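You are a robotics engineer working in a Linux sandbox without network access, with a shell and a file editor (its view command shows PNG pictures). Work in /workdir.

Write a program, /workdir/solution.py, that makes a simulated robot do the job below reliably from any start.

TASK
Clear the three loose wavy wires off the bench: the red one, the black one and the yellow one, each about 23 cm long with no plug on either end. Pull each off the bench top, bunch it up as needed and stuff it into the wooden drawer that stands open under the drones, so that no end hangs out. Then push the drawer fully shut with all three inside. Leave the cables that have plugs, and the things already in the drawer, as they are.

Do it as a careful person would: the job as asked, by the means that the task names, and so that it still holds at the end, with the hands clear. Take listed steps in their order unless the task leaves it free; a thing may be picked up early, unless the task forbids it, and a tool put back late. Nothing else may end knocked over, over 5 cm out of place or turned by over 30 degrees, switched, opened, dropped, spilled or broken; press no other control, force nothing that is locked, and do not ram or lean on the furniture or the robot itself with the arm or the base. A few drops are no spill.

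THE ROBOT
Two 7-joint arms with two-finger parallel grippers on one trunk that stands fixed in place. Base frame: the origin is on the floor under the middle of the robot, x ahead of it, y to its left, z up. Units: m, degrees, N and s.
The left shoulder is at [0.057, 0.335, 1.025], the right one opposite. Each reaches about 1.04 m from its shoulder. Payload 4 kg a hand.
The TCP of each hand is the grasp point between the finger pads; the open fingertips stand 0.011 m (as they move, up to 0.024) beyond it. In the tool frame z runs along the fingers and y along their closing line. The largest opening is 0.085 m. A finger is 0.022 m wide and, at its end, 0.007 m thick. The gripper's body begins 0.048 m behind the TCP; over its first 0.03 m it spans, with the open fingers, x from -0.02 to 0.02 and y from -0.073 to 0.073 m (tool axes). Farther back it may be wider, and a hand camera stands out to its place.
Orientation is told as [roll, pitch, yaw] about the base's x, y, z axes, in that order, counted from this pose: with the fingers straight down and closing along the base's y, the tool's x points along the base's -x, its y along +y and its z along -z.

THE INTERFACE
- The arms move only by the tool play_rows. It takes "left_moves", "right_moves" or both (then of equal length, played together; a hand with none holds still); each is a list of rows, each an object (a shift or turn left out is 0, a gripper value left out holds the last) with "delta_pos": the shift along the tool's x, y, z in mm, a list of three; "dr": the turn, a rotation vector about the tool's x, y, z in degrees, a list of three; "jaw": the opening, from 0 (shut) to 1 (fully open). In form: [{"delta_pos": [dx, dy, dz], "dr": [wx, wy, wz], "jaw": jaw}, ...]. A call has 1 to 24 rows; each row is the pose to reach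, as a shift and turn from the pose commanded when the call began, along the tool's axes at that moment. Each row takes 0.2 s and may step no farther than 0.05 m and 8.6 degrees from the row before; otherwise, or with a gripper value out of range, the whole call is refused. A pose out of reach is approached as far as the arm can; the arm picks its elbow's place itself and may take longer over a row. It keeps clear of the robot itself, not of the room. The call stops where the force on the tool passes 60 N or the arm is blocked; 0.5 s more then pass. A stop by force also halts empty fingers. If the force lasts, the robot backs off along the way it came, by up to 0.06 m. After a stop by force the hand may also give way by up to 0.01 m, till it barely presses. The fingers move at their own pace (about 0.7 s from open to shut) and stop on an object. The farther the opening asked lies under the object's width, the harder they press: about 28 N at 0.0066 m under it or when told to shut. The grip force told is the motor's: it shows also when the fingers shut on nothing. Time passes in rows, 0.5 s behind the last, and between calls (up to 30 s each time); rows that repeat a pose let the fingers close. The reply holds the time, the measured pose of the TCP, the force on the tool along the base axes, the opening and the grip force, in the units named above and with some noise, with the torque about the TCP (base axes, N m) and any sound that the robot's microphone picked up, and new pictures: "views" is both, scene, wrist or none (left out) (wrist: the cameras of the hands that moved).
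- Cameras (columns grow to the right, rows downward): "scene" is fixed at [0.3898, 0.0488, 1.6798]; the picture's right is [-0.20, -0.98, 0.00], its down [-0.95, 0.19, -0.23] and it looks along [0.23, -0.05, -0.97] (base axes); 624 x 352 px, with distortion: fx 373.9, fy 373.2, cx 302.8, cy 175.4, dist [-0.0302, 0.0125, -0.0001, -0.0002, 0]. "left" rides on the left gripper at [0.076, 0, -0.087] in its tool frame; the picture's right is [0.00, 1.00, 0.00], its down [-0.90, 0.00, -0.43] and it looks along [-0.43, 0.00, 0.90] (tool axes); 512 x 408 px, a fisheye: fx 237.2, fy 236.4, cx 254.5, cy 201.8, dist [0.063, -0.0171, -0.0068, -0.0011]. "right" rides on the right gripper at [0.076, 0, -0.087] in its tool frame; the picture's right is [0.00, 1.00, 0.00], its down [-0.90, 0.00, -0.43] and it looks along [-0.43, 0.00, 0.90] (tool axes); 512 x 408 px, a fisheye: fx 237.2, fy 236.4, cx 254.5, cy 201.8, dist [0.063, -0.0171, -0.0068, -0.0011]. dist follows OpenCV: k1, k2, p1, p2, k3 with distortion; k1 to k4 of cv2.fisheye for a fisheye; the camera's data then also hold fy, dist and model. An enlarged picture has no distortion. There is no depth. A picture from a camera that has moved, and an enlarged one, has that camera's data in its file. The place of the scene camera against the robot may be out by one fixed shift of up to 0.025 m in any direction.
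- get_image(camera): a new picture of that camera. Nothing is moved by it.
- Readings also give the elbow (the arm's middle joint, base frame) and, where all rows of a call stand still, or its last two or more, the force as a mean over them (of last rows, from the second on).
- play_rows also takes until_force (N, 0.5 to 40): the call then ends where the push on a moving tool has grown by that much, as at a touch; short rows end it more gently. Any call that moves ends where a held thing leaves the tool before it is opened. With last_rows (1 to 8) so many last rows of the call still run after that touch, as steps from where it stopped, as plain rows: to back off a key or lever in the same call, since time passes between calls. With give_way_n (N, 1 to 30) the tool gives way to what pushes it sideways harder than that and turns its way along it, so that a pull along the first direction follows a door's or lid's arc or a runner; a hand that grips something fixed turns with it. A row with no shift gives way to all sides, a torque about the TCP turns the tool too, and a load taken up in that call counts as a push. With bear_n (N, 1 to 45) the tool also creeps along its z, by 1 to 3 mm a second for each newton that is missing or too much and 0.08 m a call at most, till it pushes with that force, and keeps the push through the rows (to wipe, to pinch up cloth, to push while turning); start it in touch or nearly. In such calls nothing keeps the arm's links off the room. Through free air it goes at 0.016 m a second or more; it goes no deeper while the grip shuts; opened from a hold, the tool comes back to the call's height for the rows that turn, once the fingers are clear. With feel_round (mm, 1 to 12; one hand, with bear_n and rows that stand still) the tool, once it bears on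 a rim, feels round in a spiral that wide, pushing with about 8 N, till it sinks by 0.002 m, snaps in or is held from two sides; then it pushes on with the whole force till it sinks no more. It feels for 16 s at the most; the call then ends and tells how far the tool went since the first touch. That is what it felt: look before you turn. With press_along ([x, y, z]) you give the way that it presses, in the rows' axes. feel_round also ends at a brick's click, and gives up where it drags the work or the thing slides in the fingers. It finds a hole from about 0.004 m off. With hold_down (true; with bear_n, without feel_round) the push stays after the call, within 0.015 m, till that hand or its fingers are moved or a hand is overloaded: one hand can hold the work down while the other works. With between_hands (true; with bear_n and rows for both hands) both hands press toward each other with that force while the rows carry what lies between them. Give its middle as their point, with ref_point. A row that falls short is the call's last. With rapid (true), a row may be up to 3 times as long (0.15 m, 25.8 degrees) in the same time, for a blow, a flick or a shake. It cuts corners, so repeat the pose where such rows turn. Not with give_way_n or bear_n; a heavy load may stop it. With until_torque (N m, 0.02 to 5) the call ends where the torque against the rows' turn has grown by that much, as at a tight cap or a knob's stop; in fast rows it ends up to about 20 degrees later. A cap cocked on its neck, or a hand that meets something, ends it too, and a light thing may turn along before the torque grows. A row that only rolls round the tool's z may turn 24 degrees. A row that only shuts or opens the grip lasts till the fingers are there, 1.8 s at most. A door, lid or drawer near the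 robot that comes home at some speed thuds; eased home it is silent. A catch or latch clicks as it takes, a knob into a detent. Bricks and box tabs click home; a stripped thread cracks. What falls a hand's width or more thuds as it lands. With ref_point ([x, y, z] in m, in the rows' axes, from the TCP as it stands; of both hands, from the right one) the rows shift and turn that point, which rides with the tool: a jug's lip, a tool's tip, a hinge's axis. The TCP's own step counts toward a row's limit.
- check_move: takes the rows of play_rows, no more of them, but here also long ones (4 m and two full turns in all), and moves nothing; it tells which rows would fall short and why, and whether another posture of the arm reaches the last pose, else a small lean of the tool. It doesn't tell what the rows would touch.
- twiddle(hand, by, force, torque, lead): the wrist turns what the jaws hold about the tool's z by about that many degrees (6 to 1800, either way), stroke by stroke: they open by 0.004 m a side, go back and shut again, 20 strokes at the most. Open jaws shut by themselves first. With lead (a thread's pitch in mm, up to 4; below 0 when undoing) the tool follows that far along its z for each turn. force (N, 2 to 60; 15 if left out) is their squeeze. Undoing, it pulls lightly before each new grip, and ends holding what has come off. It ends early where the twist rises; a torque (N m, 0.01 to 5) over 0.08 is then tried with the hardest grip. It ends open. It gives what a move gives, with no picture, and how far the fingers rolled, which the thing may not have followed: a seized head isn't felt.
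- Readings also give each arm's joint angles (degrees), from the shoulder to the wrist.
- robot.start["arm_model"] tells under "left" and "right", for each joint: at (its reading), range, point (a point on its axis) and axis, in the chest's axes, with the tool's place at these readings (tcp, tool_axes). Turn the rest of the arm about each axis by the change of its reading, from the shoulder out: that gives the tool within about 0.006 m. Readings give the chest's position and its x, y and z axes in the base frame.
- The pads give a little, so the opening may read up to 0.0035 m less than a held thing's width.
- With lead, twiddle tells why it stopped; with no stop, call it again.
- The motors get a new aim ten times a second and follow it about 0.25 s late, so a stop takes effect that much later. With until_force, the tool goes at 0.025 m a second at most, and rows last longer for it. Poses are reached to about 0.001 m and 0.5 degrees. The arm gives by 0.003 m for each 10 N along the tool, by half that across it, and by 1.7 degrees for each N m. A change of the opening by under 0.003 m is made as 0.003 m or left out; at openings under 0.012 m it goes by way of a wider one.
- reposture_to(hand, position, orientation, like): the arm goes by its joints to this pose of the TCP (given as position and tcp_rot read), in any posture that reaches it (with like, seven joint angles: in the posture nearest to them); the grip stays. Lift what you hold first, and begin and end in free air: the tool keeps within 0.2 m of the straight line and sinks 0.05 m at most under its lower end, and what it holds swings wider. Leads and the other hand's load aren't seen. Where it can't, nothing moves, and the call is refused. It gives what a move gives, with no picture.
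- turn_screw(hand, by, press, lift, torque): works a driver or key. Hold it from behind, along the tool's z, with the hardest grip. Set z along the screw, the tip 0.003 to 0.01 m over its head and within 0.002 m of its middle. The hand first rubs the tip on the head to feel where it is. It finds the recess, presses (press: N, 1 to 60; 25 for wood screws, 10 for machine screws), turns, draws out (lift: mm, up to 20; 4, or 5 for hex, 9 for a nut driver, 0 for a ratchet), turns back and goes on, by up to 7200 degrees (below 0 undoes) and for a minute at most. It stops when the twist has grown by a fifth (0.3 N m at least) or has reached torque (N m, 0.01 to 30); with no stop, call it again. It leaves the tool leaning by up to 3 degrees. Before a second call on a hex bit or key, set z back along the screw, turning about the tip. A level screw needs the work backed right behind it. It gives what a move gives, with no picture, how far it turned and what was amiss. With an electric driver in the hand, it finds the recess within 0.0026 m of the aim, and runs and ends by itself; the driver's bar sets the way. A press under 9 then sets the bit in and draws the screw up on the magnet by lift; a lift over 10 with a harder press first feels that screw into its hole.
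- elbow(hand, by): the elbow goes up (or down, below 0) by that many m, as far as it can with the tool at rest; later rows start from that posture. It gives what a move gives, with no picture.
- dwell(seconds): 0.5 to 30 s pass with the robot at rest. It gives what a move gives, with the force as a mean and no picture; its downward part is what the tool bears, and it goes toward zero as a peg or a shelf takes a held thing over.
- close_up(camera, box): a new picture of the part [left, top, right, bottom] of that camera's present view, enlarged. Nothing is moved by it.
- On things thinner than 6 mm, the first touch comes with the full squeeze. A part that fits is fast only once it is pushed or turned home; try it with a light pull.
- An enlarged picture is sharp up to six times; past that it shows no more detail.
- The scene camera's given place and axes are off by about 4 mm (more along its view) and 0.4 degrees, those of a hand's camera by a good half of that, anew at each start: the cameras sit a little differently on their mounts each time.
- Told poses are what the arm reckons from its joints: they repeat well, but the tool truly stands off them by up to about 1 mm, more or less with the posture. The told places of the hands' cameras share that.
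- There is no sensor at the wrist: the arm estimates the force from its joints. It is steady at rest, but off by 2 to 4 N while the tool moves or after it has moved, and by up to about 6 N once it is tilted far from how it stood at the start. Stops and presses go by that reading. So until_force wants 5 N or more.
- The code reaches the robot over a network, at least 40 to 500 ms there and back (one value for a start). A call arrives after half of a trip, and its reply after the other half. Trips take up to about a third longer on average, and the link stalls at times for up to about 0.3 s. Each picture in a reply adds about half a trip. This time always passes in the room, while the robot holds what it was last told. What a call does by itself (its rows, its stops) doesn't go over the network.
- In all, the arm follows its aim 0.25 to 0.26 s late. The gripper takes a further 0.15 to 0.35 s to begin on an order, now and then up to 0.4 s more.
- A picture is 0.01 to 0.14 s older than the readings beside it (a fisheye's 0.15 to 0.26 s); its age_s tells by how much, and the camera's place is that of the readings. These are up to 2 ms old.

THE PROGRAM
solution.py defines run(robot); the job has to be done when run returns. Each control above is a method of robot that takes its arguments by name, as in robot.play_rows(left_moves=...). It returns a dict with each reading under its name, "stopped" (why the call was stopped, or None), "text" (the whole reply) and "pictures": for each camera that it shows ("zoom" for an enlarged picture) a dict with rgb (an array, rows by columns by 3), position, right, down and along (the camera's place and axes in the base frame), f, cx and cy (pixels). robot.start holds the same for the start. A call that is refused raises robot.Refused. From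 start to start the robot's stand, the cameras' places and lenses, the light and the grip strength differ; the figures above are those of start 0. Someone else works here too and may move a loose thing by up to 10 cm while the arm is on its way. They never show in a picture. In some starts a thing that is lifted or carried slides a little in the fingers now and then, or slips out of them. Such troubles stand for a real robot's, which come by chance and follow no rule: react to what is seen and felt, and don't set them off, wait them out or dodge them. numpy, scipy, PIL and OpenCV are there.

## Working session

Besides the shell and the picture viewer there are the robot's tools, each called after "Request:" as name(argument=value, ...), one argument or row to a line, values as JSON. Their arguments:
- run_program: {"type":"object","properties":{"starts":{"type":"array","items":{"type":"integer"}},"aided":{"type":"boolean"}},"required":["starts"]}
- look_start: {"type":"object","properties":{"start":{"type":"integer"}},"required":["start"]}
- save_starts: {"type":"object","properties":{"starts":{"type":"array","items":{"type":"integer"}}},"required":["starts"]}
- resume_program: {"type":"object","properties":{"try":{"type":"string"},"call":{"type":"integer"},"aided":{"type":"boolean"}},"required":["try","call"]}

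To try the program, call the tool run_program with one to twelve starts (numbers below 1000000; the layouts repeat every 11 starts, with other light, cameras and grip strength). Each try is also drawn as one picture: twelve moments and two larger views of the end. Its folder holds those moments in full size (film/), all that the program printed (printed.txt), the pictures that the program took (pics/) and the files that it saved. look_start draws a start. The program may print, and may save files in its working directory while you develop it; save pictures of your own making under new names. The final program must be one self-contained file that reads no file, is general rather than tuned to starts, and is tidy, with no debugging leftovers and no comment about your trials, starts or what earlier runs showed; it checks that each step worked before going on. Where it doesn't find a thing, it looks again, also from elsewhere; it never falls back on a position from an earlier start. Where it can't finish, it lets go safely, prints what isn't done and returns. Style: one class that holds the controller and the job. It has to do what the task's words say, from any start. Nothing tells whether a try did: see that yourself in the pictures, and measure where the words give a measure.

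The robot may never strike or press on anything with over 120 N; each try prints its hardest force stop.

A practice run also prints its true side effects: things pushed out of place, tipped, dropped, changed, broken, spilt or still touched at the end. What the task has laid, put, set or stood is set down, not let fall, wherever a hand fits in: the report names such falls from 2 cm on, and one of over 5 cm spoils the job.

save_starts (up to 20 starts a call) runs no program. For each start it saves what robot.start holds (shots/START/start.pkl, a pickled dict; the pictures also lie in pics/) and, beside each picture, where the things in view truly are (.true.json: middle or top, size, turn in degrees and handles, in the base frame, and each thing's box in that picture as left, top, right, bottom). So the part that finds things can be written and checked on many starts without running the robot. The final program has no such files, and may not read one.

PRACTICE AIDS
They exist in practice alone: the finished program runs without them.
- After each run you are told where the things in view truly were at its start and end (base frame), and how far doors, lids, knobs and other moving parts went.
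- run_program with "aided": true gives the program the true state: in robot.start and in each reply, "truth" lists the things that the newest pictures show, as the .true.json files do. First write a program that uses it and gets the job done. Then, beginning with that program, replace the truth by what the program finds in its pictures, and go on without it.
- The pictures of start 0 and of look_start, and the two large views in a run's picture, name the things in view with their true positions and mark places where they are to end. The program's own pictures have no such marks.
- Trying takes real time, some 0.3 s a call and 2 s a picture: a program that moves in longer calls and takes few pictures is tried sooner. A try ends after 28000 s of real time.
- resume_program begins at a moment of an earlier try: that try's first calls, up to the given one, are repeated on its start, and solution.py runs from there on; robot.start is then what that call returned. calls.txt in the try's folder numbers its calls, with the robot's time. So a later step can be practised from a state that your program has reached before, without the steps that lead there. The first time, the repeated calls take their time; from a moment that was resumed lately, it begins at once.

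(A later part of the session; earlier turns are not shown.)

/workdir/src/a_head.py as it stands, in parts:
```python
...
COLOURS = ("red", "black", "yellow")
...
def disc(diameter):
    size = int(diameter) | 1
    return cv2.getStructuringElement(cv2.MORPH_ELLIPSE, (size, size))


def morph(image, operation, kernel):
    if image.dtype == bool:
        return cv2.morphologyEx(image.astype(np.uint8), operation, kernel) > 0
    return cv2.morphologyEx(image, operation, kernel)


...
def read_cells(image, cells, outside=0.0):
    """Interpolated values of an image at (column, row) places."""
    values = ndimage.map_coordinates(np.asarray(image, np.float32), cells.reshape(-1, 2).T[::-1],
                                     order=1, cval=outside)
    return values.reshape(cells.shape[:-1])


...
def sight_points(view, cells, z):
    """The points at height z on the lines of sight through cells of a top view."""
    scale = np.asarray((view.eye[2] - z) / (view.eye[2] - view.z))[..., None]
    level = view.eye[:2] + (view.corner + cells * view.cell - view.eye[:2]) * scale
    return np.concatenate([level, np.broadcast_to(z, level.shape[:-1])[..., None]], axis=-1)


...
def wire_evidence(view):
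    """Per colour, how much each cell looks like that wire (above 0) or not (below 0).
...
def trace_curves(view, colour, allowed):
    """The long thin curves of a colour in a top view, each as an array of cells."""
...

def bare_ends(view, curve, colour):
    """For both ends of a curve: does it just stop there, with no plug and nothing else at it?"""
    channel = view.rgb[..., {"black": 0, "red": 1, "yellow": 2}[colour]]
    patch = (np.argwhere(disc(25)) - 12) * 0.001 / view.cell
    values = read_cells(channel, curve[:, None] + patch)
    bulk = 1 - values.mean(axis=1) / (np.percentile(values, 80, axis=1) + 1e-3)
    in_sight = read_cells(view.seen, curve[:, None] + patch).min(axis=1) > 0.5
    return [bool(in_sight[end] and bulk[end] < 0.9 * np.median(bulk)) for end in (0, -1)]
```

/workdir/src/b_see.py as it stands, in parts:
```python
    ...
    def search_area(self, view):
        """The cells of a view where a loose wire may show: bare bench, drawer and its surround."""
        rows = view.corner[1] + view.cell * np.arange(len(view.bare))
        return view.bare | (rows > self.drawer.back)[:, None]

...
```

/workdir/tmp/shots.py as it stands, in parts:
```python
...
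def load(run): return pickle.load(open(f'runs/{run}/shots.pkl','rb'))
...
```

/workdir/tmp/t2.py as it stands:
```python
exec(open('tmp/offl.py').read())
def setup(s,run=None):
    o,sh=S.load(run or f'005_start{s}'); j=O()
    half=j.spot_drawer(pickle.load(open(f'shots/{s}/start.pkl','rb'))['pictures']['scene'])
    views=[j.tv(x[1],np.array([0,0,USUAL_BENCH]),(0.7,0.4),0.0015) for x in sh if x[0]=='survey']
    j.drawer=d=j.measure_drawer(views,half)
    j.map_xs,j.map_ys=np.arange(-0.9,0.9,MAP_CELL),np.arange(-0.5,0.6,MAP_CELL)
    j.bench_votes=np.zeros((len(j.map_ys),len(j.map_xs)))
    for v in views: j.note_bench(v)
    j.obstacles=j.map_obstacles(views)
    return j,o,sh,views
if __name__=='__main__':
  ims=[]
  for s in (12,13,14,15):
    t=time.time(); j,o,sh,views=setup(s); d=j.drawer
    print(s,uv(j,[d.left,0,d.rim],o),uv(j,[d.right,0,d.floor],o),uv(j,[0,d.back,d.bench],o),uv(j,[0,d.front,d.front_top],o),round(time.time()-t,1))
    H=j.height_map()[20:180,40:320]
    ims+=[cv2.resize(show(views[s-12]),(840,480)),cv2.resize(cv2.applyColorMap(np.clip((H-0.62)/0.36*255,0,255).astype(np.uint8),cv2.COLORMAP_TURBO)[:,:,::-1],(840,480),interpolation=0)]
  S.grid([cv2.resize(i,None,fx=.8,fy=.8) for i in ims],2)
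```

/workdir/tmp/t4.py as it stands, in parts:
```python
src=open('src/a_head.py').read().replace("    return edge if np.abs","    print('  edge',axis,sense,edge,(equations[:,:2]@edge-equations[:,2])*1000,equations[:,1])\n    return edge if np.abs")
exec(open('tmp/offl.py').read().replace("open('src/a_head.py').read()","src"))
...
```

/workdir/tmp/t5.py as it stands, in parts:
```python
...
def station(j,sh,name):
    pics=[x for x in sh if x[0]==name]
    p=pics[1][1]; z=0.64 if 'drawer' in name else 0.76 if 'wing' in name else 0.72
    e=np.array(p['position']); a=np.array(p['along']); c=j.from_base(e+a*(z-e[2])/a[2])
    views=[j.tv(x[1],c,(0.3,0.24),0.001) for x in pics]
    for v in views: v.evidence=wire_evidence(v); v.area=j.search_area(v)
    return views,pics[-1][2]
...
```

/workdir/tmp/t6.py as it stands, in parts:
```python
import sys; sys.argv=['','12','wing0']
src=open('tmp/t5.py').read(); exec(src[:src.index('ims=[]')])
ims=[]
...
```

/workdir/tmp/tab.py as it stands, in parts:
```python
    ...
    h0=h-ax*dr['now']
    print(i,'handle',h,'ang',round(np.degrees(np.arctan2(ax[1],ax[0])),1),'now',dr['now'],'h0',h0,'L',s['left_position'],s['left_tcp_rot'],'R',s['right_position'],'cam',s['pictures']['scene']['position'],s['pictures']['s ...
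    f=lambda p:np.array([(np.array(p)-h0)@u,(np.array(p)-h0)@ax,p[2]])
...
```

```bash
cd /workdir; python3 - <<'EOF'
s=open('src/a_head.py').read()
a=s.index('def bare_ends')
s=s[:a]+'''def end_bulks(view, curve, colour):
    """How much lies at each end of a curve, against its middle part; NaN for an end out of sight.

    A bare end gives about a half, a plug well over one.
    """
    patches = curve[:, None] + (np.argwhere(disc(25)) - 12) * 0.001 / view.cell
    on_bench = read_cells(view.bare, curve) > 0.5
    same_ground = (read_cells(view.bare, patches) > 0.5) == on_bench[:, None]
    channel = view.rgb[..., {"black": 0, "red": 1, "yellow": 2}[colour]]
    values = np.where(same_ground, read_cells(channel, patches), np.nan)
    bulk = 1 - np.nanmean(values, axis=1) / (np.nanpercentile(values, 80, axis=1) + 1e-3)
    in_sight = read_cells(view.seen, patches).min(axis=1) > 0.5
    return np.where(in_sight, bulk / max(np.median(bulk), 1e-3), np.nan)[[0, -1]]
'''
open('src/a_head.py','w').write(s)
EOF
cat > tmp/t7.py <<'EOF'
import sys; sys.argv=['','12','wing0']
src=open('tmp/t5.py').read(); exec(src[:src.index('ims=[]')])
P=np.array([[*d['left_position'],*d['right_position'],*d['left_tcp_rot'],*d['right_tcp_rot']] for d in (pickle.load(open(f,'rb')) for f in glob.glob('shots/*/start.pkl'))]); print(P.min(0),P.max(0))
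for s in (12,13,14,15):
    j,o,sh,sv=setup(s); d=j.drawer
    for v in sv: v.evidence=wire_evidence(v); v.area=j.search_area(v)
    for name,views in (('survey',sv),('wing0',station(j,sh,'wing0')[0])):
      for colour in COLOURS:
        out=[]
        for view in views:
            for c in trace_curves(view,colour,view.area):
                if len(c)<25: continue
                Q=uv(j,sight_points(view,c,d.bench),o); m=Q.mean(0)
                out.append(f"({m[0]:.2f},{m[1]:.2f}) n{len(c)} {np.round(end_bulks(view,c,colour),1)}")
        print(s,name,colour,'; '.join(sorted(out)))
EOF
python3 tmp/t7.py
```

```text
[ 0.445  0.102  0.946  0.469 -0.368  0.945 -0.1   -0.1   -0.1   -0.1   -0.2   -0.1  ] [ 0.59   0.31   1.052  0.579 -0.157  1.053  0.     0.1    0.3    0.1    0.1    0.2  ]
12 survey red (-0.30,0.02) n70 [1.  1.7]; (0.34,0.21) n33 [1. 1.]; (0.39,0.21) n61 [0.6 1. ]; (0.40,0.21) n59 [nan 0.9]
12 survey black (-0.16,0.02) n63 [1.1 1.1]; (-0.21,0.29) n28 [0.6 nan]; (-0.22,0.33) n25 [nan 0.5]; (-0.29,-0.08) n36 [0.8 1.2]; (-0.29,-0.08) n37 [1.1 1. ]; (0.33,-0.04) n69 [1.3 1.7]; (0.33,-0.05) n80 [0.9 1.4]; (0.34,-0.05) n79 [0.9 1.5]; (0.35,-0.03) n56 [1.1 1.4]; (0.35,-0.07) n40 [1.3 1.5]; (0.35,-0.07) n41 [1.5 1.4]; (0.36,0.14) n48 [nan 0.7]; (0.37,0.14) n49 [nan 0.7]; (0.40,0.14) n65 [0.8 0.7]; (0.40,0.14) n65 [0.8 0.8]
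12 survey yellow (-0.17,0.03) n93 [0.7 0.2]; (0.35,0.07) n27 [1.  1.1]
12 wing0 red (0.40,0.20) n61 [nan 0.7]; (0.40,0.20) n64 [0.7 0.6]; (0.40,0.20) n64 [nan 0.6]
12 wing0 black (0.21,0.03) n29 [1.3 nan]; (0.34,-0.04) n59 [0.9 1.6]; (0.34,-0.07) n43 [1.5 1.7]; (0.34,-0.08) n44 [1.6 1.3]; (0.34,-0.08) n46 [1.2 1.2]; (0.35,-0.04) n58 [0.9 1.4]; (0.35,-0.04) n58 [0.9 1.9]; (0.40,0.13) n64 [0.7 0.7]; (0.40,0.13) n65 [0.6 0.7]; (0.41,0.13) n58 [nan 0.6]
12 wing0 yellow (0.40,0.06) n61 [1.1 0.9]; (0.40,0.06) n64 [0.7 0.7]; (0.40,0.06) n64 [0.7 0.9]
13 survey red (0.36,0.21) n28 [1.2 1.1]; (0.39,0.21) n47 [0.8 nan]; (0.41,0.21) n64 [0.9 0.7]; (0.42,0.21) n61 [nan 0.6]
13 survey black (-0.13,-0.09) n28 [1.9 0.6]; (-0.15,0.02) n139 [0.6 2. ]; (-0.21,0.31) n32 [nan  1.]; (-0.23,0.35) n26 [nan 0.3]; (-0.29,-0.08) n35 [1.3 1. ]; (-0.29,-0.08) n36 [1.3 1. ]; (-0.30,-0.08) n35 [1.  1.1]; (-0.31,-0.00) n25 [1.2 1.6]; (0.36,-0.04) n55 [1.1 1.5]; (0.36,-0.04) n57 [1.5 1.6]; (0.36,-0.06) n79 [1.  1.6]; (0.36,-0.06) n80 [1.  1.3]; (0.36,-0.08) n45 [2.  1.2]; (0.37,-0.08) n40 [1.2 1.3]; (0.38,0.14) n47 [nan 0.7]; (0.39,0.14) n51 [0.7 nan]; (0.41,0.13) n65 [0.6 0.7]; (0.41,0.14) n65 [0.5 0.8]
13 survey yellow (-0.16,0.03) n111 [0.9 0.5]; (0.39,0.06) n51 [0.9 1. ]; (0.39,0.06) n53 [1.  0.8]
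13 wing0 red (0.41,0.20) n63 [nan 0.6]; (0.41,0.21) n63 [0.7 0.7]; (0.41,0.21) n64 [0.5 0.6]
13 wing0 black (0.35,-0.04) n57 [0.9 1.6]; (0.35,-0.04) n57 [1.4 0.9]; (0.35,-0.05) n56 [0.8 1.5]; (0.35,-0.08) n44 [1.5 1.2]; (0.35,-0.08) n44 [1.5 1.3]; (0.35,-0.09) n43 [1.6 1.5]; (0.41,0.13) n63 [0.7 0.7]; (0.41,0.13) n63 [0.8 nan]; (0.41,0.13) n64 [0.6 0.7]
13 wing0 yellow (0.41,0.06) n62 [0.8 0.9]; (0.41,0.06) n62 [0.9 0.6]; (0.41,0.06) n63 [nan 0.7]
14 survey red (-0.15,0.02) n113 [1.1 0.5]; (-0.31,0.02) n82 [0.7 0.9]; (0.36,0.21) n44 [0.7 nan]; (0.37,0.21) n46 [0.9 nan]; (0.40,0.20) n64 [0.7 nan]; (0.40,0.21) n66 [0.8 0.7]
14 survey black (-0.16,0.02) n61 [1.1 1.4]; (-0.22,0.32) n28 [nan 0.4]; (-0.26,0.02) n30 [0.8 0.7]; (-0.27,-0.07) n27 [0.7 1. ]; (-0.29,-0.08) n36 [1.2 0.8]; (-0.29,-0.09) n37 [1.1 0.9]; (-0.38,-0.21) n35 [1.4 1. ]; (0.34,-0.04) n68 [0.9 1.3]; (0.34,-0.05) n80 [1.  1.4]; (0.35,-0.04) n59 [1.5 1.2]; (0.35,-0.04) n79 [1.3 1.3]; (0.35,-0.07) n42 [1.1 1.1]; (0.35,-0.07) n46 [2.  1.1]; (0.36,0.14) n44 [0.7 nan]; (0.36,0.14) n47 [nan 0.6]; (0.40,0.13) n67 [0.7 0.6]; (0.40,0.14) n67 [0.6 0.8]
14 survey yellow (-0.15,0.02) n141 [0.2 1.3]; (0.37,0.07) n40 [nan 1.1]; (0.38,0.07) n56 [0.7 1.2]; (0.39,0.06) n59 [0.8 1.1]
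14 wing0 red (0.40,0.20) n65 [0.7 0.6]; (0.40,0.21) n65 [nan 0.6]; (0.41,0.20) n66 [0.7 0.5]
14 wing0 black (0.34,-0.03) n58 [1.4 0.9]; (0.34,-0.07) n45 [1.2 1.2]; (0.34,-0.08) n46 [1.4 1.2]; (0.35,-0.03) n59 [0.8 1.1]; (0.35,-0.04) n61 [0.8 1.2]; (0.35,-0.07) n45 [0.9 1.5]; (0.40,0.13) n65 [0.8 0.6]; (0.40,0.13) n66 [nan 0.7]; (0.40,0.14) n64 [0.9 0.7]
14 wing0 yellow (0.40,0.06) n65 [0.6 0.7]; (0.40,0.06) n65 [0.7 nan]; (0.40,0.07) n64 [0.8 0.7]
15 survey red (-0.13,-0.08) n27 [0.9 0.8]; (-0.32,0.02) n150 [1.5 1. ]; (0.38,0.21) n47 [0.8 nan]; (0.39,0.21) n47 [ 1. nan]; (0.41,0.20) n65 [0.5 0.9]; (0.42,0.21) n61 [nan 0.8]
15 survey black (-0.07,-0.14) n30 [0.7 0.9]; (-0.13,-0.09) n28 [1.8 0.7]; (-0.13,-0.12) n36 [2.6 0.6]; (-0.16,0.01) n62 [0.8 1.5]; (-0.21,0.30) n29 [nan 0.6]; (-0.21,0.34) n30 [nan 0.2]; (-0.25,0.02) n27 [0.8 0.4]; (-0.29,-0.09) n36 [1.1 1. ]; (-0.29,-0.09) n37 [1.2 0.9]; (-0.30,-0.08) n36 [1.5 1.2]; (0.35,-0.05) n70 [1.  1.3]; (0.36,-0.04) n62 [3.5 1.3]; (0.36,-0.05) n80 [1.2 nan]; (0.36,-0.06) n80 [1.  1.3]; (0.36,-0.08) n42 [1.6 1.2]; (0.36,-0.08) n46 [2.8 1.2]; (0.38,0.14) n46 [0.8 nan]; (0.39,0.14) n50 [nan 0.7]; (0.41,0.13) n65 [0.6 0.9]; (0.41,0.14) n66 [0.6 0.6]
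15 survey yellow (-0.16,0.02) n134 [0.2 0.9]; (0.19,-0.15) n26 [0.9 1.7]; (0.40,0.06) n56 [1.1 0.6]; (0.40,0.06) n58 [1.  0.5]
15 wing0 red (0.40,0.20) n63 [nan 0.7]; (0.41,0.21) n65 [0.6 0.6]; (0.41,0.21) n65 [0.6 0.6]
15 wing0 black (0.34,-0.05) n59 [1.8 1.1]; (0.34,-0.05) n60 [1.  1.5]; (0.34,-0.09) n46 [1.6 1.2]; (0.34,-0.09) n47 [1.5 1.4]; (0.35,-0.05) n59 [0.9 1.4]; (0.35,-0.09) n45 [1.6 1.2]; (0.40,0.13) n64 [0.6 0.6]; (0.41,0.13) n65 [0.6 0.6]; (0.41,0.13) n65 [0.6 nan]
15 wing0 yellow (0.40,0.06) n63 [0.8 0.7]; (0.41,0.06) n64 [0.8 0.7]; (0.41,0.06) n64 [0.8 0.7]
```

```bash
cd /workdir; python3 - <<'EOF'
s=open('src/a_head.py').read()
a=s.index('def end_bulks')
s=s[:a]+'''def end_bulks(view, curve, colour):
    darkness = -np.log(view.rgb.min(axis=2) + np.float32(0.04))
    solid = morph(darkness, cv2.MORPH_OPEN, disc(0.008 / view.cell))
    patches = curve[[0, -1], None] + (np.argwhere(disc(29)) - 14) * 0.001 / view.cell
    in_sight = read_cells(view.seen, patches).min(axis=1) > 0.5
    return np.where(in_sight, read_cells(solid, patches).max(axis=1), np.nan)
'''
open('src/a_head.py','w').write(s)
EOF
sed -i 's/if len(c)<25: continue/if len(c)<25 or name=="survey" and colour!="black": continue/' tmp/t7.py; python3 tmp/t7.py | tail -n +2 | grep -v ': *$' | sed 's/(-0.[0-9]*,0.[0-9]*) n[0-9]* \[[^]]*\];//g'
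```

```text
12 survey red 
12 survey black    (-0.29,-0.08) n36 [1.6 1.6]; (-0.29,-0.08) n37 [1.5 1.6]; (0.33,-0.04) n69 [1.4 0.9]; (0.33,-0.05) n80 [0.2 0.8]; (0.34,-0.05) n79 [0.2 0.8]; (0.35,-0.03) n56 [1.4 0.9]; (0.35,-0.07) n40 [1.1 0.9]; (0.35,-0.07) n41 [1.1 0.9]; (0.36,0.14) n48 [nan 0.2]; (0.37,0.14) n49 [nan 0.2]; (0.40,0.14) n65 [0.2 0.1]; (0.40,0.14) n65 [0.2 0.2]
12 survey yellow 
12 wing0 red (0.40,0.20) n61 [nan 0.1]; (0.40,0.20) n64 [0.1 0.2]; (0.40,0.20) n64 [nan 0.1]
12 wing0 black (0.21,0.03) n29 [1.9 nan]; (0.34,-0.04) n59 [1.3 1.2]; (0.34,-0.07) n43 [1.2 1.1]; (0.34,-0.08) n44 [1.4 1.2]; (0.34,-0.08) n46 [1.3 1.3]; (0.35,-0.04) n58 [1.3 1.2]; (0.35,-0.04) n58 [1.4 1.1]; (0.40,0.13) n64 [0.1 0. ]; (0.40,0.13) n65 [0.1 0.1]; (0.41,0.13) n58 [nan 0.1]
12 wing0 yellow (0.40,0.06) n61 [0.2 0.1]; (0.40,0.06) n64 [0.1 0.1]; (0.40,0.06) n64 [0.1 0.2]
13 survey red 
13 survey black (-0.13,-0.09) n28 [2.  1.5];    (-0.29,-0.08) n35 [1.5 1.7]; (-0.29,-0.08) n36 [1.5 1.6]; (-0.30,-0.08) n35 [1.9 1.7]; (-0.31,-0.00) n25 [1.8 2.2]; (0.36,-0.04) n55 [1.5 1.2]; (0.36,-0.04) n57 [1.4 1.1]; (0.36,-0.06) n79 [0.3 1.1]; (0.36,-0.06) n80 [0.3 1. ]; (0.36,-0.08) n45 [1.4 1.1]; (0.37,-0.08) n40 [1.3 1.4]; (0.38,0.14) n47 [nan 0.3]; (0.39,0.14) n51 [0.1 nan]; (0.41,0.13) n65 [0.2 0.2]; (0.41,0.14) n65 [0.1 0.2]
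13 survey yellow 
13 wing0 red (0.41,0.20) n63 [nan 0.1]; (0.41,0.21) n63 [1.4 0.2]; (0.41,0.21) n64 [-0.   0.1]
13 wing0 black (0.35,-0.04) n57 [1.2 1.7]; (0.35,-0.04) n57 [1.3 1.4]; (0.35,-0.05) n56 [1.3 1.4]; (0.35,-0.08) n44 [1.3 1.4]; (0.35,-0.08) n44 [1.7 1.3]; (0.35,-0.09) n43 [1.3 1.4]; (0.41,0.13) n63 [0.1 0.1]; (0.41,0.13) n63 [0.1 nan]; (0.41,0.13) n64 [0.  0.1]
13 wing0 yellow (0.41,0.06) n62 [0.1 0.1]; (0.41,0.06) n62 [0.1 0.2]; (0.41,0.06) n63 [nan 0.1]
14 survey red 
14 survey black    (-0.27,-0.07) n27 [1.8 1.5]; (-0.29,-0.08) n36 [1.7 1.7]; (-0.29,-0.09) n37 [1.7 1.7]; (-0.38,-0.21) n35 [1.  0.8]; (0.34,-0.04) n68 [1.1 1.6]; (0.34,-0.05) n80 [0.3 1.6]; (0.35,-0.04) n59 [1.6 1.7]; (0.35,-0.04) n79 [0.6 1.3]; (0.35,-0.07) n42 [1.8 1.8]; (0.35,-0.07) n46 [1.6 1.8]; (0.36,0.14) n44 [0.3 nan]; (0.36,0.14) n47 [nan 0.2]; (0.40,0.13) n67 [0.1 0.3]; (0.40,0.14) n67 [0.1 0.3]
14 survey yellow 
14 wing0 red (0.40,0.20) n65 [0.2 0. ]; (0.40,0.21) n65 [nan 0.1]; (0.41,0.20) n66 [0.1 0.1]
14 wing0 black (0.34,-0.03) n58 [1.8 1.4]; (0.34,-0.07) n45 [1.7 1.4]; (0.34,-0.08) n46 [1.4 1.8]; (0.35,-0.03) n59 [1.6 1.8]; (0.35,-0.04) n61 [1.4 1.8]; (0.35,-0.07) n45 [1.8 1.6]; (0.40,0.13) n65 [0.2 0. ]; (0.40,0.13) n66 [nan 0.1]; (0.40,0.14) n64 [0.1 0.1]
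14 wing0 yellow (0.40,0.06) n65 [0.1 0.2]; (0.40,0.06) n65 [0.1 nan]; (0.40,0.07) n64 [0.1 0.2]
15 survey red 
15 survey black (-0.07,-0.14) n30 [1.6 0.7]; (-0.13,-0.09) n28 [1.8 1.5]; (-0.13,-0.12) n36 [1.8 1.6];     (-0.29,-0.09) n36 [1.7 1.6]; (-0.29,-0.09) n37 [1.5 1.5]; (-0.30,-0.08) n36 [1.6 1.8]; (0.35,-0.05) n70 [1.4 1.1]; (0.36,-0.04) n62 [1.3 1.4]; (0.36,-0.05) n80 [0.4 nan]; (0.36,-0.06) n80 [0.3 1. ]; (0.36,-0.08) n42 [1.6 1.2]; (0.36,-0.08) n46 [1.3 1.2]; (0.38,0.14) n46 [0.3 nan]; (0.39,0.14) n50 [nan 0.2]; (0.41,0.13) n65 [0.  0.2]; (0.41,0.14) n66 [0.2 0.1]
15 survey yellow 
15 wing0 red (0.40,0.20) n63 [nan 0.1]; (0.41,0.21) n65 [0.1 0. ]; (0.41,0.21) n65 [nan 0.1]
15 wing0 black (0.34,-0.05) n59 [1.5 1.3]; (0.34,-0.05) n60 [1.2 1.5]; (0.34,-0.09) n46 [1.3 1.5]; (0.34,-0.09) n47 [1.4 1.5]; (0.35,-0.05) n59 [1.3 1.5]; (0.35,-0.09) n45 [1.3 1.5]; (0.40,0.13) n64 [0.1 0. ]; (0.41,0.13) n65 [0.  0.1]; (0.41,0.13) n65 [0.1 nan]
15 wing0 yellow (0.40,0.06) n63 [0.1 0.1]; (0.41,0.06) n64 [0.1 0.1]; (0.41,0.06) n64 [nan 0.1]
```

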